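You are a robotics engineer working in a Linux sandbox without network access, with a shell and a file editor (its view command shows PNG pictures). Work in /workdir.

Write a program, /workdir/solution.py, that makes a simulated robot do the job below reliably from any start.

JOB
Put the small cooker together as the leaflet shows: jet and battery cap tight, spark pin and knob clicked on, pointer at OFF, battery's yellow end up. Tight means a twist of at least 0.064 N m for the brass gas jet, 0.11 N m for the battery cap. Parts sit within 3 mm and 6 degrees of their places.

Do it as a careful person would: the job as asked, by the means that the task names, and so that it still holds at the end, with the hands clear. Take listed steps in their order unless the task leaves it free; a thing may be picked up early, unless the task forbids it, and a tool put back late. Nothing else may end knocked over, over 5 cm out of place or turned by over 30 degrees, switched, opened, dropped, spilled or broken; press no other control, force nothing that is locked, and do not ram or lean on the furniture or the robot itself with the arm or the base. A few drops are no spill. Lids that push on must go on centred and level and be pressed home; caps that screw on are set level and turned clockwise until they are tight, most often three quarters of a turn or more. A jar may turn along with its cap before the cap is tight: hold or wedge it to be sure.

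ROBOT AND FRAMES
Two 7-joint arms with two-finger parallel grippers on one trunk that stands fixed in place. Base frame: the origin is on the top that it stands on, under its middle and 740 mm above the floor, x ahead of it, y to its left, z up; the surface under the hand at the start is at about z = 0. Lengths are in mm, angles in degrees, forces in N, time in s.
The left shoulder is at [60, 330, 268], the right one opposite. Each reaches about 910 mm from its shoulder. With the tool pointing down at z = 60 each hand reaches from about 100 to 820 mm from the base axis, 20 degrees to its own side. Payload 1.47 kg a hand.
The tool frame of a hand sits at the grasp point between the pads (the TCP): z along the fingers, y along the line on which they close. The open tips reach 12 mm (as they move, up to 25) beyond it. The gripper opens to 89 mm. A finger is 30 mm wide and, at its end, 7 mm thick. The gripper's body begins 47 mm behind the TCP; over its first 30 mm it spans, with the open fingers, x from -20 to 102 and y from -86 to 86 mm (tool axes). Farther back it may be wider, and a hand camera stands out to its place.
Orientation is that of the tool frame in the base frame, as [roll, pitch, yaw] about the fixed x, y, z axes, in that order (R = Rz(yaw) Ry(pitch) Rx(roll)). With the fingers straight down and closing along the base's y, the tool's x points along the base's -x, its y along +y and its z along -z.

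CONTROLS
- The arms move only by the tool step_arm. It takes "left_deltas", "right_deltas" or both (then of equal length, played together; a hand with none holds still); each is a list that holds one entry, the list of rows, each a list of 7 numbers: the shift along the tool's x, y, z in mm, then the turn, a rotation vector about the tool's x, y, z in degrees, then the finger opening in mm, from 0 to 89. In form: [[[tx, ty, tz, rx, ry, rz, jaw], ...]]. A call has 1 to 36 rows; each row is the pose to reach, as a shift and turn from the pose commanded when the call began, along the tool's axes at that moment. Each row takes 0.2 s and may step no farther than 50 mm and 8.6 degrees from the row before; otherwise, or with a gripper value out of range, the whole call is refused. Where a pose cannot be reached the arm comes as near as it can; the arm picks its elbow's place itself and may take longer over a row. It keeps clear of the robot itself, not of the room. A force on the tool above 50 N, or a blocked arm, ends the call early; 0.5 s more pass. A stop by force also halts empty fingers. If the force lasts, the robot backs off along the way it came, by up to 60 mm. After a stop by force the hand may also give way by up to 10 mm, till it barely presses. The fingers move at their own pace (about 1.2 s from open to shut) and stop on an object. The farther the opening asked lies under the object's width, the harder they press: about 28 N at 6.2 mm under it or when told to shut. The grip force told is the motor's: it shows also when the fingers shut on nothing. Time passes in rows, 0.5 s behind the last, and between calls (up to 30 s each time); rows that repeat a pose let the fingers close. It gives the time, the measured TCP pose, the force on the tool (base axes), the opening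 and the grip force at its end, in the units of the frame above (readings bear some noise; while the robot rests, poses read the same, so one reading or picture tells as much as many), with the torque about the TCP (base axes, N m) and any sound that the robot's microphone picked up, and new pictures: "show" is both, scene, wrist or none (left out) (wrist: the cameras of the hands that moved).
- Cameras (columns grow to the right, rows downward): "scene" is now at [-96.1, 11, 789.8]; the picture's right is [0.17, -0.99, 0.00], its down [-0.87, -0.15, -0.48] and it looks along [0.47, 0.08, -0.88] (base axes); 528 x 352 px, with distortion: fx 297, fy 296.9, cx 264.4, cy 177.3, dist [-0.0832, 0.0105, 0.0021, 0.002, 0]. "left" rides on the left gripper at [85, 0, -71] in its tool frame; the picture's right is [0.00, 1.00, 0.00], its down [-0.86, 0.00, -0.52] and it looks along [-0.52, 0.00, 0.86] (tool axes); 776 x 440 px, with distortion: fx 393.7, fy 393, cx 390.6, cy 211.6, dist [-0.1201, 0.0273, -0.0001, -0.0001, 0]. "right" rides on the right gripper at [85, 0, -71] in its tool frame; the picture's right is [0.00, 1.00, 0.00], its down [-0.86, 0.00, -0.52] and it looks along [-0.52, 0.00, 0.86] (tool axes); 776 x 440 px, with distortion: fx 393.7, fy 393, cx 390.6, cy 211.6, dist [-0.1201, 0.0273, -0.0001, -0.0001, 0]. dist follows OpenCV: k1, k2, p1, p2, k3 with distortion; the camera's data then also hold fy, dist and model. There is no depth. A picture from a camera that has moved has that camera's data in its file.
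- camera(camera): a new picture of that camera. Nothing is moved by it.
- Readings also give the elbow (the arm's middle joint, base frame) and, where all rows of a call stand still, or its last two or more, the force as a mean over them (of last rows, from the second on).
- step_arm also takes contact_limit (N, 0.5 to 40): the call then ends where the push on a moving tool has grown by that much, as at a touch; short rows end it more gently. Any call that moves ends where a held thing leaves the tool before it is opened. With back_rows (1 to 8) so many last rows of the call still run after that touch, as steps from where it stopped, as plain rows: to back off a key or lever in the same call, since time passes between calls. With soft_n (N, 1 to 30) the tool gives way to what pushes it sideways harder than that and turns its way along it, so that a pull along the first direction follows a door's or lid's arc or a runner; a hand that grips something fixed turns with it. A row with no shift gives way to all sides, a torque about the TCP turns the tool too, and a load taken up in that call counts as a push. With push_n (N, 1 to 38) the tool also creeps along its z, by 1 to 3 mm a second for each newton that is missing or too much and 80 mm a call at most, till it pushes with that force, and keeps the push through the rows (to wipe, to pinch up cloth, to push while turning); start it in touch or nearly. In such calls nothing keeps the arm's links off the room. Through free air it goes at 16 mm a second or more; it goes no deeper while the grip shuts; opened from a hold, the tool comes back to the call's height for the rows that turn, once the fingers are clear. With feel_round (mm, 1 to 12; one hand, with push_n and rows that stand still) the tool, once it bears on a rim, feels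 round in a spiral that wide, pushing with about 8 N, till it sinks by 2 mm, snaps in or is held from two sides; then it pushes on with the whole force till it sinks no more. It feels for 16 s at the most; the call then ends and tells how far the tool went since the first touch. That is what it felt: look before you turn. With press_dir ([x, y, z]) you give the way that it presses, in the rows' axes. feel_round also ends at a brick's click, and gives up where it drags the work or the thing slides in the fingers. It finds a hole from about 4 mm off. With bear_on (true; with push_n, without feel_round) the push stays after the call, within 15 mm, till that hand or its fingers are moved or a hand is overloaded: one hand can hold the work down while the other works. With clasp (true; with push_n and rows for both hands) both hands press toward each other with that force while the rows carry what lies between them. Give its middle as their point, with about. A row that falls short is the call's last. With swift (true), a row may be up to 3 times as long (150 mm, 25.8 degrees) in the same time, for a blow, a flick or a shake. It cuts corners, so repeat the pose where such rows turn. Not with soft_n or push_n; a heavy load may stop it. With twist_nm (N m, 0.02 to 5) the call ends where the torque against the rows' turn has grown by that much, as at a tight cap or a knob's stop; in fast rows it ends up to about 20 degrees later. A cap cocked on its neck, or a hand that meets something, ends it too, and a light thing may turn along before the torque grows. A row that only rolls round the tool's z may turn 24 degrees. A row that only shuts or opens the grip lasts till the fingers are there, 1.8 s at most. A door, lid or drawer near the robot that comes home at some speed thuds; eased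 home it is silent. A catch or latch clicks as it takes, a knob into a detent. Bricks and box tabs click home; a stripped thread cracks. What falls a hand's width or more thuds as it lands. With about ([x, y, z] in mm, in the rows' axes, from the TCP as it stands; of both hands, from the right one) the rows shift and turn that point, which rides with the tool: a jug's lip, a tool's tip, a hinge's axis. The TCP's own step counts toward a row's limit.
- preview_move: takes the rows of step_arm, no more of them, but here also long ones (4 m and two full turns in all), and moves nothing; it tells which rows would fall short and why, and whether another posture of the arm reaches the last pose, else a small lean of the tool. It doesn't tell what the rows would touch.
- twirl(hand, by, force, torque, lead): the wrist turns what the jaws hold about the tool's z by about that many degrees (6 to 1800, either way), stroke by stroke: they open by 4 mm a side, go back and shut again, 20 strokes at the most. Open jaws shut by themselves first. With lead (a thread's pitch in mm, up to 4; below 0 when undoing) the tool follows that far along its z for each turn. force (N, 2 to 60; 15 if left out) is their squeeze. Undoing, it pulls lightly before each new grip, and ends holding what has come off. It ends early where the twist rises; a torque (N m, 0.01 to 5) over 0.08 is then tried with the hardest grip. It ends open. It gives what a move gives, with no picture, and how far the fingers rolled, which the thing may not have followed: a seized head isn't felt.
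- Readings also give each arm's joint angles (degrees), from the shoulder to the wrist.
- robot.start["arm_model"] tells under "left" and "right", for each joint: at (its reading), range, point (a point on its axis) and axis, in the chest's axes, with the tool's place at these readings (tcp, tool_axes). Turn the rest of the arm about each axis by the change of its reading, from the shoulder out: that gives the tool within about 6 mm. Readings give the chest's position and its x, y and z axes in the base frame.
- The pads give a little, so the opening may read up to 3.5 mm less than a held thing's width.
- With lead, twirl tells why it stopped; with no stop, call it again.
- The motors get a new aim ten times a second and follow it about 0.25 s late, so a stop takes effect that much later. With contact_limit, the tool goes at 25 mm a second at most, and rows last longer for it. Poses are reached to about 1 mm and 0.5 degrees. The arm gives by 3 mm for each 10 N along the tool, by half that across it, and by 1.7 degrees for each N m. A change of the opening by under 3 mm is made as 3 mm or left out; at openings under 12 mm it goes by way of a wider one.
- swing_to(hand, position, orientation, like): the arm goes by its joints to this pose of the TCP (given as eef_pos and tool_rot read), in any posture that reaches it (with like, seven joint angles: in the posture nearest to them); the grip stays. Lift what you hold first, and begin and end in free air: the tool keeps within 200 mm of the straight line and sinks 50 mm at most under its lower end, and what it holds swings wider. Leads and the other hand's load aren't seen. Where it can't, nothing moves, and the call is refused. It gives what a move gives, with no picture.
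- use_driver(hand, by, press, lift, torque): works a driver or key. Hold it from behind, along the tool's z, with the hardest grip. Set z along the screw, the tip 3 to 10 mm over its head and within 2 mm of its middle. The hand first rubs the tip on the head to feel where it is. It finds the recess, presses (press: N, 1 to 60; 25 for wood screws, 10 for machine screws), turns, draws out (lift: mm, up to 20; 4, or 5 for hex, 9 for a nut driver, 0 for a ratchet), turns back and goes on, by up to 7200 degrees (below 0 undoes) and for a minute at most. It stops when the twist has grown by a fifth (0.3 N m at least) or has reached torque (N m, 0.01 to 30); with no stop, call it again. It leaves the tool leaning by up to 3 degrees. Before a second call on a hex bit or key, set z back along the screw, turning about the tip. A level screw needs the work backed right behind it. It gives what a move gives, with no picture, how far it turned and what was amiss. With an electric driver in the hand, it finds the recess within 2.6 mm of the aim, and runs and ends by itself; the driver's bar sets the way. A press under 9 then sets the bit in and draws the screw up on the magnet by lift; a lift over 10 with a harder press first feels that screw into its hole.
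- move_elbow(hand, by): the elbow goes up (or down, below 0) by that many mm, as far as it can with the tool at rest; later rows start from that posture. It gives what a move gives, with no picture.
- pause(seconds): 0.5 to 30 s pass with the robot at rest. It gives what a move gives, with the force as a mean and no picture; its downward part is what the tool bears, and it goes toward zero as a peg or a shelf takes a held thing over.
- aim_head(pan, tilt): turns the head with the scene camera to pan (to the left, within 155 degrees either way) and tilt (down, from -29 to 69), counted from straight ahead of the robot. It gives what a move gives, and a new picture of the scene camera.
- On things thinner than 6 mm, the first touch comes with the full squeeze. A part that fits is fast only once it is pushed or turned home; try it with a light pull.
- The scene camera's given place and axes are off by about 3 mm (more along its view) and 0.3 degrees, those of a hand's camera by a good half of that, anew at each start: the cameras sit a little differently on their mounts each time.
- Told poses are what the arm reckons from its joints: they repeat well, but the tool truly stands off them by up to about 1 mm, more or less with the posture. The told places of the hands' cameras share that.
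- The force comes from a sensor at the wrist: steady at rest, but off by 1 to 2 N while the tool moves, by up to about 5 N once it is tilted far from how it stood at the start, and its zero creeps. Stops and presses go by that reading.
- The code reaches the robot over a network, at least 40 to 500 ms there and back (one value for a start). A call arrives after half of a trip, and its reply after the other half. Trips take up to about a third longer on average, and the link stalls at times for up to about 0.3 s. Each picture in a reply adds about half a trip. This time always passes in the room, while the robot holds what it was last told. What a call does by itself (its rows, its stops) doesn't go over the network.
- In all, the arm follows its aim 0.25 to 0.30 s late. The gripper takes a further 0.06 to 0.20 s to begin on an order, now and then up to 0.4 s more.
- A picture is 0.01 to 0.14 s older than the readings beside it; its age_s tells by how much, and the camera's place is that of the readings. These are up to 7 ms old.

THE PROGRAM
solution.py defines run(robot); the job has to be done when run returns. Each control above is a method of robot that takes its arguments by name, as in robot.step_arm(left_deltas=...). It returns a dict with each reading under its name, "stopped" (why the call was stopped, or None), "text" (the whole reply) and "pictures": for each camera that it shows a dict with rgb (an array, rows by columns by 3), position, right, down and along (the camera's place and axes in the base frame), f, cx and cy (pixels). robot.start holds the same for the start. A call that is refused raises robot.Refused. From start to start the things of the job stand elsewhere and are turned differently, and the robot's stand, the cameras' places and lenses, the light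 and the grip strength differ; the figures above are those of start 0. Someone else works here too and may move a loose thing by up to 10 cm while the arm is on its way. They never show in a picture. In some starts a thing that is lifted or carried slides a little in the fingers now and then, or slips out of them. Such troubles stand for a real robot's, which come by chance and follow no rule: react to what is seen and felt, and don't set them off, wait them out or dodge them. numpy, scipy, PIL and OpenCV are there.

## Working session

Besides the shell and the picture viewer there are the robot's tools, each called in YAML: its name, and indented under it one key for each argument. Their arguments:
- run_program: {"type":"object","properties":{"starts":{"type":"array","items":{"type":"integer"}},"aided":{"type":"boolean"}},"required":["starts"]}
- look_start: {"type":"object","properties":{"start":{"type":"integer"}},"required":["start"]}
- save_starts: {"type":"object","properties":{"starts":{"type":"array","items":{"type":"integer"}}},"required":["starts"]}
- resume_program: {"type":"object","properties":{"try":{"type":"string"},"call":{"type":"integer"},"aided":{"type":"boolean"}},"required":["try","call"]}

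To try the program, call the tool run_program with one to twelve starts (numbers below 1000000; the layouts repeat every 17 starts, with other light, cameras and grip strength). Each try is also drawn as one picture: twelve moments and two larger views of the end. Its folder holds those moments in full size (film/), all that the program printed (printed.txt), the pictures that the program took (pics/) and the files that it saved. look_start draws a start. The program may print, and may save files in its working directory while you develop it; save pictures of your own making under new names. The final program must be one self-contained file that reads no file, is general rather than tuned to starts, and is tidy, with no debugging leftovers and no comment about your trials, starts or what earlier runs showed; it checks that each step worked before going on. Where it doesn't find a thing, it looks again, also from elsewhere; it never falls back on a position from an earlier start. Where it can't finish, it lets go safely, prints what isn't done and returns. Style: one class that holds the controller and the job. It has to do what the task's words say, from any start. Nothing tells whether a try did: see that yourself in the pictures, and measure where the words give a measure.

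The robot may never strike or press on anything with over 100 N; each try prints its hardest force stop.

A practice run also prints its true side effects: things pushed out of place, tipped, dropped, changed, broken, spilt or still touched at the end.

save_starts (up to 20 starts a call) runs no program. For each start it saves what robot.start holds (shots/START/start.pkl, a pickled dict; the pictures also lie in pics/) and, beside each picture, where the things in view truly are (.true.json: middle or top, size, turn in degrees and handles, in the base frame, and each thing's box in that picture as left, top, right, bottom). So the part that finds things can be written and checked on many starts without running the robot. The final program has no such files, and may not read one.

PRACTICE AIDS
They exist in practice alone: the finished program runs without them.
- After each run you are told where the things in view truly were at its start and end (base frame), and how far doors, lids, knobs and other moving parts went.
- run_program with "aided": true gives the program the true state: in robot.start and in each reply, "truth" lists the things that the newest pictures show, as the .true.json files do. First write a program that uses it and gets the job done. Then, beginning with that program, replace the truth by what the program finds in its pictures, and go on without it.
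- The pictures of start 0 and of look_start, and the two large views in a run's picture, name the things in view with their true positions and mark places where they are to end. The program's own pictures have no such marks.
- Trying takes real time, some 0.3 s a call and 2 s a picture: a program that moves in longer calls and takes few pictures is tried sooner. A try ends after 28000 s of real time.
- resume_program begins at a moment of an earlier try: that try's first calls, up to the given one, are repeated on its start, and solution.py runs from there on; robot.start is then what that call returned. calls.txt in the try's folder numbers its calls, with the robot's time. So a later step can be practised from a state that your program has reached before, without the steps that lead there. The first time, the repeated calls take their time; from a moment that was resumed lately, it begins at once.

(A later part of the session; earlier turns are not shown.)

```bash
cd /workdir/dev; cat p_parts.py p_see.py
```

```text
def jaws(width):
    """Both fingers and their links at an opening, in the tool frame."""
    tip = tip_reach(width)
    cuts = ((0, 0, 0), (0, 15, 7.5), (17, 15, 8.5), (17.5, 15, 13), (38, 15, 17), (50, 17, 27), (66, 17, 42), (66, 0, 0))
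    return shape(*(loft([[(x, side * (width / 2 + y), tip - back) for x, y in ((-a, 0), (a, 0), (a, b), (-a, b))]
                         for back, a, b in cuts], BLACK, 50) for side in (1, -1)))


def hand_gap(tool, shut, opened, points):
    """How far the hand stays from points while it comes down to a pose and works between two openings."""
    x, y, z = carry(inv(tool), points).T
    tip, half = tip_reach(shut), opened / 2
    boxes = ((-15, 15, shut / 2, half + 8, tip), (-15, 15, shut / 2, half + 17, tip - 17),
             (-15, 15, shut / 2, half + 27, tip - 38), (-17, 17, shut / 2, half + 42, tip - 46), (-45, 105, -86, 86, -47))
    return min(np.max([back - x, x - front, inner - np.abs(y), np.abs(y) - outer, z - end], axis=0).min()
               for back, front, inner, outer, end in boxes)


# ---------------------------------------------------------------- the cooker

# The body's frame has its origin under the middle of the well; OFF lies towards its y from the valve.
POST, VALVE, NECK = (0, 37.2), (140, -52), (140, 55)
CASE = rings([(9, 10), (9, 64.5), (6.6, DECK)], at=(45, 0), spread=(135.6, 95.6))
WELL_PIECES = (
    lathe([(47.8, 45), (47.8, 70), (46.4, 76), (44.8, 76), (44.8, 49.9), (10.1, 49.9), (9, 56.2), (0, 56.2), (0, 45)]),
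    lathe([(0, 56.2), (3, 56.2), (3, 63.5), (2, 64.5), (0, 64.5)], BRASS, corners=16),
    lathe([(0, 50), (1.8, 50), (1.8, 61), (0, 61)], at=POST, corners=16))
VALVE_PIECES = (
    lathe([(0, 70), (8, 70), (8, 76.5), (6.4, 78), (0, 78)], at=VALVE, corners=24),
    lathe([(0, 78), (2.8, 78), (2.8, 89.2), (2, 90), (0, 90)], BRASS, at=VALVE, corners=16))
NECK_PIECE = lathe([(7.6, 70), (11.1, 70), (11.1, 76), (7.6, 76)], BLACK, at=NECK, corners=32)
CASE_PIECE = loft(np.concatenate([CASE, rings([(47.8, DECK), (47.8, 10)])]), GREY, 6, 0.03)
TRAY = shape(loft(rings([(15, 0), (15, 13.7), (14, 13.7), (14, TRAY_FLOOR)], corners=16, spread=(109.7, 134.7)), MIRROR, 4), period=180)
PRONG = [(72.3, 10), (82.5, 10), (82.5, 49.8), (34.3, 49.8), (34.3, 41.9), (72.3, 33.7)]
SOCKETS = {'well': shape(*WELL_PIECES), 'valve': shape(*VALVE_PIECES), 'neck': shape(NECK_PIECE)}

# All things, standing on their feet, in the order in which they are looked for.
SHAPES = {
    'body': shape(*WELL_PIECES, *VALVE_PIECES, NECK_PIECE, CASE_PIECE, period=360),
    'tray': TRAY,
    'other tray': TRAY,
    'pot stand': shape(
        lathe([(71.9, 0), (79.7, 0), (79.7, 10), (71.9, 10)], BLACK, corners=72),
        *(plate(PRONG, 4.5, BLACK, yaw, (76, 45)) for yaw in (45, 135, 225, 315)), period=90),
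    'drip ring': shape(
        lathe([(48.8, 0), (70, 0), (70, 11.7), (68.5, 11.7), (68.5, 1.6), (50.6, 1.6), (50.6, 11.7), (48.8, 11.7)], corners=72)),
    'collar': shape(lathe([(8.6, 0), (26, 0), (26, 8), (8.6, 8.3)], RED)),
    'flame ring': shape(
        lathe([(10.8, 0), (23, 0), (23, 7), (28.9, 7), (28.9, 14.5), (27.9, 16.5), (26, 18.2), (23, 19), (10.8, 19.3)], BRASS)),
    'burner cup': shape(
        lathe([(10.8, 0), (17, 0), (17, 29), (29.1, 29), (29.1, 41), (24.2, 41), (24.2, 34), (10.8, 34)])),
    'knob': shape(
        lathe([(0, 0), (19, 0), (19, 11), (0, 11)], BLACK),
        plate([(-18.1, 11), (18.1, 11), (18.1, 25), (-18.1, 25)], 12, BLACK),
        plate([(1.9, 26.5), (16.1, 26.5), (16.1, 27), (1.9, 27)], 3.1, GREY), period=360),
    'battery cap': shape(lathe([(0, 0), (16.7, 0), (16.7, 19), (16, 23.4), (0, 25)], BLACK)),
    'crown': shape(
        lathe([(0, 0), (10, 0), (10, 7.5), (18.7, 7.5), (18.8, 14.5), (18.3, 15.8), (17, 16.7), (15, 17), (0, 17.2)], BLACK)),
    'battery': shape(
        lathe([(0, 0), (6.9, 0), (6.9, 33.6), (0, 33.6)], BLUE, corners=24),
        lathe([(0, 33.6), (6.9, 33.6), (6.9, 48.4), (0, 48.4)], BRASS, corners=24),
        lathe([(0, 48.4), (2.65, 48.4), (2.65, 50), (0, 50)], corners=16)),
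    'jet': shape(
        lathe([(0, 0), (7.35, 0), (7.35, 12), (0, 12)], BRASS, corners=6),
        lathe([(0, 12), (6.75, 12), (6.75, 15), (3, 19), (0, 19)], BRASS, corners=24), period=60),
    'spark pin': shape(
        lathe([(0, 0), (5.95, 0), (5.95, 31), (5.3, 33), (3, 36), (1.8, 36.4), (0, 36.4)], corners=24),
        lathe([(0, 36.4), (0.8, 36.4), (0.8, 43), (0, 43)], corners=16)),
}
DECK_SHAPE = shape(CASE_PIECE)
TRAYS = ('tray', 'other tray')
# What parts may stand on: its name, its middle and half sizes, and its height.
FLOORS = [(tray, (0, 0), (124, 149), TRAY_FLOOR) for tray in TRAYS] + [('body', (45, 0), (144, 104), DECK)]
LEAST_RATING = dict.fromkeys(SHAPES, 0.42) | {'body': 0.3, 'spark pin': 0.3, 'tray': 0.55, 'other tray': 0.55, 'crown': 0.58, 'battery cap': 0.55}
LOOKALIKES = (('knob', 'battery cap', 'crown'), ('battery', 'jet'))


def step(base, at, seated, entered, rim, width, tips, turns=(0,), offsets=((0, 0), (7, 0), (-7, 0)), play=9,
         yaw=0, period=15, click=0, lead=0, twist=0):
    """One step of the leaflet.

    The part goes onto base, at a point of the body, turned by yaw and any number of periods. Its foot is at the height
    seated when it is home, under entered once it has found its way, and at rim at most when it has missed. The fingers
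    take it where it is width wide, with their tips that far above its foot, and stand open by play around it; the hand
    has one of the turns against it and one of the offsets. It may need a force to click on, or have a thread."""
    holds = [inv(spun(way) @ pose_of([x, y, tips + tip_reach(width)], upright(0))) for x, y in offsets for way in turns]
    return SimpleNamespace(base=base, seat=pose_of([*at, seated], turn(2, yaw)), seated=seated, entered=entered, rim=rim,
                           width=width, opening=width + play, holds=holds, period=period, click=click, lead=lead, twist=twist)


STEPS = {
    'jet': step('well', (0, 0), 57, 62.5, 65, 14.7, 3, [30], [(x, 0) for x in (0, 5, -5, 10, -10)], lead=1, twist=0.1),
    'spark pin': step('well', POST, 50, 56, 62, 11.9, 11, [0], [(-11.5, 0)], play=5.5, yaw=90, period=360, click=20),
    'burner cup': step('well', (0, 0), 50, 53, 77, 58, 29),
    'drip ring': step('well', (0, 0), 70, 73, 77, 4.5, 5, [0], [(0, 68), (0, -68)]),
    'flame ring': step('burner cup', (0, 0), 84, 87.5, 92, 57.5, 10),
    'crown': step('flame ring', (0, 0), 96, 99, 104, 37.6, 9),
    'collar': step('valve', VALVE, 70, 73.5, 91, 52, 2, play=8),
    'knob': step('valve', VALVE, 79.7, 85, 91, 12.1, 13, [0, 180], yaw=90, period=360, click=22),
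    'battery': step('neck', NECK, 40, 50, 77, 13.9, 38),
    'battery cap': step('neck', NECK, 70, 77.5, 91, 32.5, 12, lead=2, twist=0.17),
    'pot stand': step('drip ring', (0, 0), 70, 75, 83, 4.6, 40, [45], [(45, 0), (-45, 0)], play=12, period=90),
}
FEEL_PATTERN = [np.zeros(3), *(1.3 * heading(np.arange(0, 360, 60))), *(2.6 * heading(np.arange(30, 390, 40)))]


def tools_for(place, hold, period):
    """The poses of a hand that holds a part so, with the part at its place and turned by each period."""
    return [place @ spun(yaw) @ inv(hold) for yaw in np.arange(0, 360, period)]

# ---------------------------------------------------------------- pictures

def make_view(picture, hand, tool, mount, width):
    """A hand camera's picture without lens distortion, with its edge directions and kinds of paint."""
    f = picture['f']
    lens = np.array([[f, 0, picture['cx']], [0, picture.get('fy', f), picture['cy']], [0, 0, 1]])
    ideal = np.array([[f, 0, CANVAS[0] / 2], [0, f, CANVAS[1] / 2], [0, 0, 1]])
    bend = np.array(picture.get('dist', np.zeros(5)))
    source = cv2.initUndistortRectifyMap(lens, bend, None, ideal, CANVAS, cv2.CV_32FC2)[0]
    rgb = cv2.remap(picture['rgb'].astype(np.float32), source, None, cv2.INTER_CUBIC, borderMode=cv2.BORDER_REPLICATE)
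    rgb = np.maximum(rgb, 0)
    inside = np.all((source > 3) & (source < np.array(picture['rgb'].shape[1::-1]) - 4), axis=-1)
    tone = cv2.GaussianBlur(np.sqrt(rgb + 25) * 16, (0, 0), 0.8)
    gx, gy = (cv2.Sobel(tone, cv2.CV_32F, *order, scale=0.125) for order in ((1, 0), (0, 1)))
    xx, xy, yy = ((a * b).sum(-1) for a, b in ((gx, gx), (gx, gy), (gy, gy)))
    faint = max(9.0, 6 * np.median((xx + yy)[inside]))
    edges = np.stack([xx - yy, 2 * xy], -1) * (inside / (xx + yy + faint))[..., None]
    view = SimpleNamespace(hand=hand, tool=tool, camera=tool @ mount, covers=[(jaws(width), tool)], focal=f,
                           tone=tone, edges=edges.astype(np.float32), inside=inside)
    covered = np.zeros(inside.shape, np.uint8)
    for quad in project(view, carry(tool, view.covers[0][0].quads))[0]:
        cv2.fillConvexPoly(covered, quad.astype(np.int32), 1)
    view.free = inside & (cv2.dilate(covered, np.ones((13, 13), np.uint8)) == 0)
    view.paints = paints_of(cv2.GaussianBlur(rgb, (0, 0), 0.7), inside, inside & (covered > 0))
    return view


def told_camera(picture):
    axes = Rotation.from_matrix(np.array([picture[key] for key in ('right', 'down', 'along')]).T)
    return pose_of(picture['position'], axes.as_matrix())


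def paints_of(rgb, inside, fingers):
    """The kind of paint at each pixel; the colour cast comes from pale areas, the black level from the fingers."""
    light = rgb.mean(-1) + 1
    pale = inside & (light >= np.median(light[inside])) & (np.ptp(rgb, axis=-1) < 0.3 * light)
    if pale.any():
        rgb = rgb / np.median(rgb[pale] / light[pale, None], axis=0)
    red, yellow = np.moveaxis(-np.diff(rgb, axis=-1), -1, 0) / (3 * light + 30)
    dark = light < 2.2 * np.median(light[fingers])
    kinds = [yellow < -0.07, yellow > np.maximum(0.09, red), red > 0.1, dark]
    return np.select(kinds, [BLUE, BRASS, RED, BLACK], GREY).astype(np.uint8)


def project(view, points):
    """Pixels of points, and the points in the camera's frame."""
    c = (points - view.camera[:3, 3]) @ view.camera[:3, :3]
    return c[..., :2] * (view.focal / np.maximum(c[..., 2:], 1)) + np.array(CANVAS) / 2, c


def sample(image, pixels):
    """Picture values at a table of pixels."""
    return cv2.remap(image, pixels.astype(np.float32), None, cv2.INTER_LINEAR)


def lookup(image, pixels):
    """Picture values at the nearest pixels."""
    x, y = np.moveaxis(np.clip(pixels + 0.5, 0, np.array(CANVAS) - 1).astype(int), -1, 0)
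    return image[y, x]


def hidden(eye, points, things):
    """Which points the placed shapes hide from an eye."""
    covered = np.zeros(len(points), bool)
    for s, T in things:
        rays, middle = (points - eye) @ T[:3, :3], (carry(T, s.middle) - eye) @ T[:3, :3]
        near = np.flatnonzero(~covered & (norm(np.cross(unit(rays), middle)) < s.radius))
        if len(near):
            corners = s.quads - s.middle + middle
            depth = np.sum(corners[:, 0] * s.normals, axis=1)
            corners, rays = corners[depth < 0], rays[near].astype(np.float32)
            fence = np.cross(corners, np.roll(corners, -1, 1))
            fence *= np.sign(np.sum(fence.sum(1) * corners[:, 0], axis=1))[:, None, None]
            behind = rays @ s.normals[depth < 0].T.astype(np.float32) < depth[depth < 0] - 0.35
            for k in range(4):
                behind &= rays @ fence[:, k].T.astype(np.float32) >= 0
            covered[near] = behind.any(axis=1)
    return covered


def outline(view, s, T, others=(), most=500):
    """The edges of a placed shape that show in a view: points, the picture's directions across them, pixel lengths."""
    eye = view.camera[:3, 3]
    facing = np.einsum('nkj,nj->nk', s.sides, (eye - T[:3, 3]) @ T[:3, :3] - s.points) > 0
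    index = np.flatnonzero((facing[:, 0] != facing[:, 1]) | s.crease & facing[:, 0])
    stride = max(1, len(index) / most)
    index = index[np.arange(0, len(index) - 0.5, stride).astype(int)]
    index = index[~hidden(eye, carry(T, s.points[index]), [(s, T), *others])]
    points = carry(T, s.points[index])
    along = project(view, points + 0.1 * s.tangents[index] @ T[:3, :3].T)[0] - project(view, points)[0]
    return points, along[:, ::-1] * [1, -1] / (norm(along)[:, None] + 1e-9), norm(along) * 10 * s.lengths[index] * stride, s.trust[index]


def doubled(across):
    """Directions as vectors of twice their angle, so that opposite ones agree."""
    return np.stack([across[..., 0] ** 2 - across[..., 1] ** 2, 2 * across[..., 0] * across[..., 1]], -1)


def nearest_edges(view, pixels, across, reach):
    """Offsets from pixels to the edges that the picture shows beside them, and how sure each is."""
    steps = np.arange(-reach - 1, reach + 1.1, 0.5)
    line = pixels[:, None] + steps[:, None] * across[:, None]
    slope = norm(sample(view.tone, line + 0.5 * across[:, None]) - sample(view.tone, line - 0.5 * across[:, None]))
    clear = np.maximum(0, np.sum(sample(view.edges, line) * doubled(across)[:, None], axis=-1))[:, 1:-1]
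    before, here, after = slope[:, :-2], slope[:, 1:-1], slope[:, 2:]
    worth = ((here >= before) & (here > after)) * clear * np.sqrt(here) * np.exp(-(steps[1:-1] / reach) ** 2 * 1.5)
    best = np.arange(len(pixels)), worth.argmax(axis=1)
    shift = 0.25 * (after - before)[best] / np.maximum((2 * here - before - after)[best], 1e-6)
    return steps[1:-1][best[1]] + np.clip(shift, -0.25, 0.25), clear[best] * (worth[best] > 0)


def matches(view, s, T, others, reach):
    """The outline's points in a view, each with its direction, length, offset to an edge and sureness."""
    points, across, length, trust = outline(view, s, T, [*view.covers, *others])
    pixels = project(view, points)[0]
    keep = lookup(view.inside, pixels)
    found = nearest_edges(view, pixels[keep], across[keep], reach) if keep.any() else (length[keep], length[keep])
    return points[keep], across[keep], (length * trust)[keep], *found


def nudge(shift):
    """The placement for a small shift and rotation vector."""
    return pose_of(shift[:3], Rotation.from_rotvec(shift[3:]).as_matrix())


def fit(s, T, views, loose, others=(), reaches=(6, 4, 2.5, 1.5, 1.5), frame=np.eye(3), mount=(1e-3, 1e-3)):
    """Draws a placed shape onto the edges of views; loose and mount are the expected errors in mm and degrees.

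    Gives the placement and the correction of the cameras' mount that goes with it."""
    spread = np.r_[loose[:3], np.radians(loose[3:]), [mount[0]] * 3, [np.radians(mount[1])] * 3, [0.25] * 3 * len(views)]
    x = np.zeros(len(spread))

    def placed():
        return pose_of(T[:3, 3], frame) @ nudge(x[:6]) @ pose_of(np.zeros(3), frame.T @ T[:3, :3])

    for reach in reaches:
        rows, offsets, weights, P = [], [], [], placed()
        for k, view in enumerate(views):
            view = SimpleNamespace(**vars(view))
            view.camera = pose_of(-x[12 + 3 * k:15 + 3 * k]) @ view.camera @ nudge(x[6:12])
            points, across, length, offset, sure = matches(view, s, P, others, reach)
            c = project(view, points)[1]
            near = np.c_[across, -np.sum(across * c[:, :2], axis=1) / c[:, 2]] * view.focal / c[:, 2:]
            far = near @ view.camera[:3, :3].T
            row = np.zeros((len(c), len(x)))
            row[:, :12] = np.c_[far @ frame, np.cross(points - P[:3, 3], far) @ frame, -near, np.cross(near, c)]
            row[:, 12 + 3 * k:15 + 3 * k] = far
            rows.append(row)
            offsets.append(offset)
            weights.append(sure ** 2 * np.minimum(length, 8) / 12)
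        rows, offsets, weights, step = np.vstack(rows), np.concatenate(offsets), np.concatenate(weights), 0 * x
        for scale in np.array([1.0, 0.6, 0.4, 0.3, 0.3]) * reach:
            w = weights / (scale ** 2 + (offsets - rows @ step) ** 2)
            step = np.linalg.solve(rows.T * w @ rows + np.diag(spread ** -2), rows.T @ (w * offsets) - x / spread ** 2)
        x += step
    return placed(), nudge(x[6:12])


def agreement(s, T, views, others=()):
    """The share of a placed shape's outline that lies on edges, and how many pixels of it show."""
    good = shown = 0
    for view in views:
        _, _, length, offset, sure = matches(view, s, T, others, 2)
        good, shown = good + length @ (sure * (np.abs(offset) < 1.5)), shown + length.sum()
    return good / (shown + 10), shown


def skin(view, s, T, others=(), most=150):
    """Points spread over the faces of a placed shape that show in a view, and their paints."""
    eye, count = view.camera[:3, 3], np.arange(most) + 0.5
    facing = np.sum(unit((eye - T[:3, 3]) @ T[:3, :3] - s.quads[:, 0]) * s.normals, axis=1)
    share = np.cumsum(s.areas * np.maximum(0, facing - 0.15))
    index = np.searchsorted(share, count / most * share[-1])
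    u, v = 0.2 + 0.6 * (count * [[0.755], [0.570]] % 1)
    points = carry(T, np.einsum('kn,nkj->nj', [(1 - u) * (1 - v), u * (1 - v), u * v, (1 - u) * v], s.quads[index]))
    keep = (s.paints[index] != MIRROR) & ~hidden(eye, points, [(s, T), *others])
    return points[keep], s.paints[index][keep]


def rating(s, T, views, others=()):
    """How well views bear out a placed shape, by its edges and by each of its paints: from 0 to 1."""
    right, count = np.zeros(5), np.zeros(5)
    for view in views:
        points, paints = skin(view, s, T, [*view.covers, *others])
        pixels = project(view, points)[0]
        free = lookup(view.free, pixels)
        right += np.bincount(paints, free & (lookup(view.paints, pixels) == paints), 5)
        count += np.bincount(paints, free, 5)
    weight = np.minimum(count / 5, 1)
    painted = (weight @ (right / np.maximum(count, 1)) + 0.01) / (weight.sum() + 0.01)
    return agreement(s, T, views, others)[0] * np.sqrt(painted)


def glance(view, image, points, shifts):
    """Picture values at points, for each of many shifts of them."""
    c, moved = project(view, points)[1].astype(np.float32), (shifts @ view.camera[:3, :3]).astype(np.float32)
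    x, y, z = (moved[:, k, None] + c[:, k] for k in range(3))
    z = np.maximum(z, 1) / np.float32(view.focal)
    return cv2.remap(image, x / z + CANVAS[0] // 2, y / z + CANVAS[1] // 2, cv2.INTER_NEAREST)


def scan(s, views, spots, placings, step):
    """Rough scores of a shape, for each placing shifted to each spot of a grid with that step."""
    on_edge, length_seen, painted, skin_seen = np.zeros((4, len(placings), len(spots)))
    tiles = np.round(spots / max(110, 2 * s.radius) * [1, 1, 4]) @ [1, 100, 10000]
    for view in views:
        pixels, c = project(view, spots)
        seen = np.all(np.abs(pixels / CANVAS - 0.5) < 0.55, axis=1) & (c[:, 2] > 40)
        if not seen.any():
            continue
        blur = 0.4 * step * view.focal / np.median(c[seen, 2])
        edges = np.dstack([cv2.GaussianBlur(view.edges * view.free[..., None], (0, 0), blur), view.free])
        paints = (view.paints + 1) * view.free
        for tile in np.unique(tiles[seen]):
            index = np.flatnonzero(seen & (tiles == tile))
            middle = spots[index].mean(0)
            for k, placing in enumerate(placings):
                T = pose_of(middle) @ placing
                points, across, length, _ = outline(view, s, T, most=70)
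                found = glance(view, edges, points, spots[index] - middle)
                on_edge[k, index] += np.tensordot(found[..., :2], doubled(across) * length[:, None])
                length_seen[k, index] += found[..., 2] @ length
                points, wanted = skin(view, s, T, most=24)
                if len(points):
                    found = glance(view, paints, points, spots[index] - middle)
                    painted[k, index] += np.sum(found == wanted + 1, axis=1)
                    skin_seen[k, index] += np.sum(found > 0, axis=1)
    return on_edge / (length_seen + 0.2 * length_seen.max() + 1) * (0.2 + painted / (skin_seen + 1))


def grid(low, high, step):
    """Points that cover a rectangle of the table."""
    x, y = np.meshgrid(*(np.arange(a, b + step / 2, step) for a, b in zip(low[:2], high[:2])))
    return np.stack([x, y, 0 * x], -1).reshape(-1, 3).astype(float)


NEARBY = grid((-7.5, -7.5), (7.5, 7.5), 1.5)


def peaks(scores, spots, count, apart):
    """The best placing and spot of a scan, then the next best ones that lie apart."""
    best = scores.max(0)
    for _ in range(count):
        k = best.argmax()
        if best[k] <= 0:
            return
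        yield scores[:, k].argmax(), spots[k]
        best = np.where(norm(spots - spots[k]) < apart, 0, best)


def search(s, views, spots, step, others=(), count=3):
    """Likely placements of a standing shape among the spots of a grid, each with its rating, the best first."""
    rough, found = [spun(yaw) for yaw in s.core.yaws], []
    for k, spot in peaks(scan(s.core, views, spots, rough, step), spots, count, 4 * step):
        closer = [rough[k] @ spun(yaw) for yaw in (np.arange(-3, 4) * 15 * step / s.radius if s.core.period else [0])]
        around = spot + grid((-step, -step), (step, step), step / 3)
        for k, spot in peaks(scan(s.core, views, around, closer, step / 3), around, 1, step):
            T = pose_of(spot) @ closer[k]
            if s.core is not s:
                T = T @ spun(s.yaws[scan(s, views, spot[None], [spun(yaw) for yaw in s.yaws], s.step).argmax()])
            found.append(level_or_leaning(s, refine(s, T, views, others, step / 2 if s.core is s else s.step), views, others))
    return sorted(found, key=lambda f: -f[0])


def level_or_leaning(s, T, views, others):
    """A level placement with its rating, or one that leans on a thing beside it where that suits the views clearly better."""
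    rate = rating(s, T, views, others)
    gaps = [norm((carry(P, each.points) - T[:3, 3])[:, :2]).min() for each, P in others]
    if 15 < s.radius < 100 and rate > 0.15 and min(gaps, default=np.inf) < s.radius:
        leaning = refine(s, T, views, others, 3, rise=4, tilt=8)
        better = rating(s, leaning, views, others)
        if tilt_of(leaning) > 1.5 and better > rate + 0.06:
            return better, leaning
    return rate, T


def refine(s, T, views, others, off, rise=1.0, tilt=0.01):
    """Fits a shape that may be off by so many mm sideways and upwards, and by so many degrees of tilt."""
    reach = off * max(view.focal / norm(view.camera[:3, 3] - carry(T, s.middle)) for view in views)
    loose = [off, off, rise, tilt, tilt, np.degrees(off / s.radius) if s.period else 0.01]
    return fit(s, T, views, loose, others, np.maximum(1.5, reach * np.array([1.3, 0.8, 0.5, 0.25, 0])))[0]


def wipe(views, s, T):
    """Takes the edges of a placed shape out of views, so that nothing else is found on them."""
    for view in views:
        spared = np.ones(view.inside.shape, np.uint8)
        pixels, c = project(view, outline(view, s, T, most=1500)[0])
        for (x, y), depth in zip(np.clip(pixels, -99, 9999).astype(int), c[:, 2]):
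            cv2.circle(spared, (x, y), int(2 + 2.2 * view.focal / max(depth, 100)), 0, -1)
        view.edges = view.edges * spared[..., None]


def table_end(views, ys):
    """The first of these y at which a long edge runs along the table, or at which the views end."""
    line = np.stack(np.broadcast_arrays(np.arange(60.0, 460, 5), ys[:, None], 0), -1)
    good = seen = 0
    for view in views:
        pixels = project(view, line)[0]
        across = unit(project(view, line + [1, 0, 0])[0] - pixels)[..., ::-1] * [1, -1]
        free = lookup(view.free, pixels)
        good = good + np.sum(sample(view.edges, pixels) * doubled(across) * free[..., None], axis=(1, 2))
        seen = seen + free.sum(1)
    return ys[np.argmax(np.r_[((good > 0.3 * seen) | (seen < 20))[:-1], True])]
```

```bash
cd /workdir/dev; cat p_motion.py
```

```text
class Cooker:
    """The controller of both arms, and the job."""

    def __init__(self, robot):
        self.robot, self.state = robot, robot.start
        self.arms = {hand: arm_model(robot.start, hand) for hand in HANDS}
        self.aim = {hand: self.pose(hand) for hand in HANDS}
        self.jaw = dict.fromkeys(HANDS, OPEN)
        self.mounts = {hand: inv(self.pose(hand)) @ told_camera(robot.start['pictures'][hand]) for hand in HANDS}
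        # Until the table has been seen, a wall is taken to stand close on the right and the leaflet close ahead.
        self.wall, self.left_end, self.front = min(-480, self.pose('right')[1, 3] - 90), 800, 480
        self.places, self.last_seen, self.done, self.heard = {}, {}, [], ''

    # ------------------------------------------------------------ readings and plain moves

    def call(self, control, **arguments):
        """Runs a control and keeps its readings; tells whether it ran to its end."""
        self.state = getattr(self.robot, control)(**arguments)
        self.heard += str(self.state.get('heard') or '')
        return not self.state['stopped']

    def pose(self, hand):
        axes = Rotation.from_euler('xyz', self.state[hand + '_tool_rot'], degrees=True)
        return pose_of(self.state[hand + '_eef_pos'], axes.as_matrix())

    def joints(self, hand):
        return np.array(self.state[hand + '_joint angles'], float)

    def support(self, hand):
        """The upward force on a tool."""
        return (self.state.get(hand + '_mean force') or self.state[hand + '_force'])[2]

    def twist(self, hand):
        """The torque on a tool against a clockwise turn."""
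        return self.state[hand + '_ft_torque'][2]

    def move(self, hand, goal=None, jaw=None, step=30.0, spin=8.0, rest=0, **options):
        """A straight move of the tool; tells whether it ran to its end."""
        goal = self.aim[hand] if goal is None else goal
        if jaw is not None:
            self.jaw[hand] = float(np.clip(jaw, 0, OPEN))
        way = inv(self.aim[hand]) @ goal
        way = np.r_[way[:3, 3], Rotation.from_matrix(way[:3, :3]).as_rotvec(degrees=True)]
        count = int(np.clip(np.ceil(max(norm(way[:3]) / step, norm(way[3:]) / spin)), 1, 36 - rest))
        rows = [[*map(float, way * min(k / count, 1)), self.jaw[hand]] for k in range(1, count + rest + 1)]
        whole = self.call('step_arm', **{hand + '_deltas': [rows]}, **options)
        whole = whole and 'push_n' not in options and norm((self.pose(hand) - goal)[:3, 3]) < 12
        self.aim[hand] = goal if whole else self.pose(hand)
        return whole

    def lift(self, hand, by, **options):
        return self.move(hand, raised(self.aim[hand], by), **options)

    def settle(self, hand, goal, **options):
        """Moves to a pose and takes out what the arm misses it by, if that is more than its joints stick."""
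        whole = self.move(hand, goal, rest=1, **options)
        miss = (goal - self.pose(hand))[:3, 3]
        if whole and (norm(miss[:2]) > 0.9 or abs(miss[2]) > 1.2):
            self.aim[hand] = pose_of(-0.8 * miss) @ goal
            whole = self.move(hand, goal, rest=1)
        return whole

    def ease(self, hand, zero):
        """Rises until the tool barely presses; zero is its force in free air."""
        for _ in range(5):
            if self.support(hand) < zero + 1.5:
                break
            self.lift(hand, min(6, (self.support(hand) - zero) / 2.8), step=3, rest=2)
        self.aim[hand] = self.pose(hand)

    def push(self, hand, force, zero, rows=5):
        """Presses along the tool, then eases off."""
        self.move(hand, rest=rows, push_n=force)
        self.ease(hand, zero)

    # ------------------------------------------------------------ postures and travel

    def clearance(self, hand, q):
        """How far postures keep from the side wall, the leaflet, the arms' columns and the arm's shoulder."""
        arm = self.arms[hand]
        p, R, elbow, wrist = forward(arm, q)
        hull, size = p[..., None, :] + np.einsum('...ij,kj->...ki', R, HAND_HULL[:, :3]), HAND_HULL[:, 3]
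        x, y, z = np.moveaxis(hull, -1, 0)
        gaps = [y - self.wall, np.maximum(self.front + 0.3 * z - x, z - 290)]
        gaps += [norm((hull - each.shoulder)[..., :2]) - COLUMN_RADIUS for each in self.arms.values()]
        for side in (90, -90):
            housing = arm.shoulder + 50 * heading(q[..., 0] * arm.sign[0] + side)
            gaps.append(norm(hull - housing[..., None, :]) - 68)
        return np.min([(np.min(gaps, axis=0) - size).min(-1), elbow[..., 1] - 105 - self.wall, wrist[..., 1] - 70 - self.wall], axis=0)

    def strain(self, hand, q):
        """Cost of postures: an upright elbow, an unflipped wrist, its own side and room at the joints are best."""
        arm = self.arms[hand]
        p, _, elbow, _ = forward(arm, q)
        out, lean = unit((p - arm.shoulder)[..., :2]), elbow - arm.shoulder
        sideways = np.abs(lean[..., 0] * out[..., 1] - lean[..., 1] * out[..., 0])
        room = np.minimum(q - arm.limits[:, 0], arm.limits[:, 1] - q)
        gap = self.clearance(hand, q)
        return (sideways + 90 * (np.abs(q[..., 4]) > 90) + 5 * np.maximum(0, 450 - elbow[..., 2])
                + np.maximum(0, JOINT_ROOM - room) @ JOINT_WEIGHT + 2 * np.maximum(0, np.abs(q[..., 2]) - 80)
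                + np.maximum(0, -p[..., 1] * np.sign(arm.shoulder[1]) - 50) + 3 * np.maximum(0, 30 - gap) + UNFIT * (gap < 0))

    def stance(self, hand, poses, coming=None):
        """Cost and first posture of the best way through poses that lie close together."""
        total, first = 0, None
        for tool in reversed(poses):
            q = postures(self.arms[hand], tool)
            if not len(q):
                return np.inf, None
            cost = self.strain(hand, q) / len(poses)
            q, cost = q[np.argsort(cost)[:70]], np.sort(cost)[:70]
            if first is not None:
                jump = np.maximum(0, np.abs(q[:, None] - first[None]) - [45, 45, 45, 45, 15, 45, 12])
                cost = cost + np.min(total + 5 * jump.sum(-1), axis=1)
            total, first = cost, q
        if coming is not None:
            total = total + change(coming, first)
        return total.min(), first[total.argmin()]

    def stations(self, hand):
        """Postures in free air ahead of an arm, through which it changes over its wrist."""
        arm, found = self.arms[hand], []
        for radius, height, flip in ((300, 240, 0), (210, 210, 1), (210, 210, -1)):
            p = at_height(arm.shoulder + radius * heading(10 * arm.sign[0]), height)
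            q = postures(arm, pose_of(p, upright(90)))
            q = q[np.round(q[:, 4] / 180) == flip]
            found.append(q[self.strain(hand, q).argmin()])
        return found

    def leg_cost(self, hand, a, b):
        """Cost of a straight way in joint space; infinite where it is far from clear."""
        q = np.linspace(a, b, 15)
        p, R, _, _ = forward(self.arms[hand], q)
        low = (p[:, None] + np.einsum('nij,kj->nki', R, HAND_HULL[:, :3]))[..., 2] - HAND_HULL[:, 3]
        low = np.minimum(low.min(axis=1), p[:, 2] - 25)
        gap = self.clearance(hand, q)
        tight, sag = min(gap[0], gap[-1], 10) - gap.min(), min(low[0], low[-1], 170) - low.min()
        flips = np.round(a[4] / 180) != np.round(b[4] / 180)
        if tight > 25 or flips and (sag > 12 or p[:, 0].max() > 560 or np.ptp(p[:, 1]) > 220):
            return np.inf
        return np.abs(b - a).max() + 40 + 25 * max(0, tight) + 2 * max(0, sag)

    def hop(self, hand, a, b, depth=0):
        """Swings along a straight way in joint space, in pieces that keep close to their chords and do not sag."""
        arm, q = self.arms[hand], np.linspace(a, b, 21)
        p, R, _, _ = forward(arm, q)
        tilt, middle = np.degrees(np.arccos(np.clip(-R[:, 2, 2], -1, 1))), q[10]
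        sag = min(p[0, 2], p[-1, 2], 220) - p[:, 2]
        if depth > 4:
            return False
        if tilt.max() > max(tilt[0], tilt[-1]) + 15:
            middle = q[tilt.argmax()]
        elif sag.max() > 10:
            k = sag.argmax()
            higher = np.vstack([postures(arm, pose_of(p[k] + [0, 0, sag[k] + 10], R[k])), q[k] + 1000])
            middle = higher[np.abs(higher - q[k]).max(1).argmin()]
            if np.abs(middle - q[k]).max() > 40:
                return False
        elif norm(p - np.linspace(p[0], p[-1], 21)).max() < 150:
            try:
                angles = Rotation.from_matrix(R[-1]).as_euler('xyz', degrees=True)
                whole = self.call('swing_to', hand=hand, position=p[-1].tolist(), orientation=angles.tolist(), like=b.tolist())
                self.aim[hand] = pose_of(p[-1], R[-1]) if whole else self.pose(hand)
                return whole
            except self.robot.Refused:
                if np.abs(b - a).max() < 20:
                    return False
        return self.hop(hand, a, middle, depth + 1) and self.hop(hand, middle, b, depth + 1)

    def travel(self, hand, goal):
        """Takes an arm to a posture, directly or by way of its stations."""
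        stations = self.stations(hand)
        for least in range(2):
            here, routes = self.joints(hand), []
            if np.abs(goal - here).max() < 1:
                return True
            for count in range(least, 3):
                for via in permutations(stations, count):
                    route = [here, *(q.copy() for q in via), goal]
                    for k in range(1, count + 1):
                        route[k][6] = np.interp(k, [0, count + 1], [here[6], goal[6]])
                    routes.append((sum(self.leg_cost(hand, a, b) for a, b in zip(route, route[1:])), route))
            cost, route = min(routes, key=lambda r: r[0])
            if np.isinf(cost):
                return False
            if all(self.hop(hand, a, b) for a, b in zip(route, route[1:])):
                return True
            if self.state['stopped']:
                return False
        return False

    def go(self, hand, ways):
        """Takes an arm to the cheapest that it can of some (cost, posture) pairs."""
        for cost, q in sorted(ways, key=lambda way: way[0])[:4]:
            if cost < UNFIT and self.travel(hand, q):
                return True
            if self.state['stopped']:
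                break
        return False

    def visit(self, hand, poses):
        """Takes a hand to the handiest of some poses in free air."""
        return self.go(hand, [self.stance(hand, [tool], self.joints(hand)) for tool in poses])

    def park(self, hand, clear_of=0):
        """Raises a hand on its own side, away from the y at which the other one works."""
        side = np.sign(self.arms[hand].shoulder[1])
        y = max(self.wall + 105, side * max(380, np.max(side * np.array(clear_of)) + 300))
        here = self.pose(hand)[:3, 3]
        if here[2] < 250 or side * (y - here[1]) > 30:
            self.visit(hand, [pose_of([x, y, 300], upright(yaw)) for x in (300, 360) for yaw in range(0, 360, 45)])

    def make_room(self, hand, ys):
        self.park(HANDS[1 - HANDS.index(hand)], ys)
```

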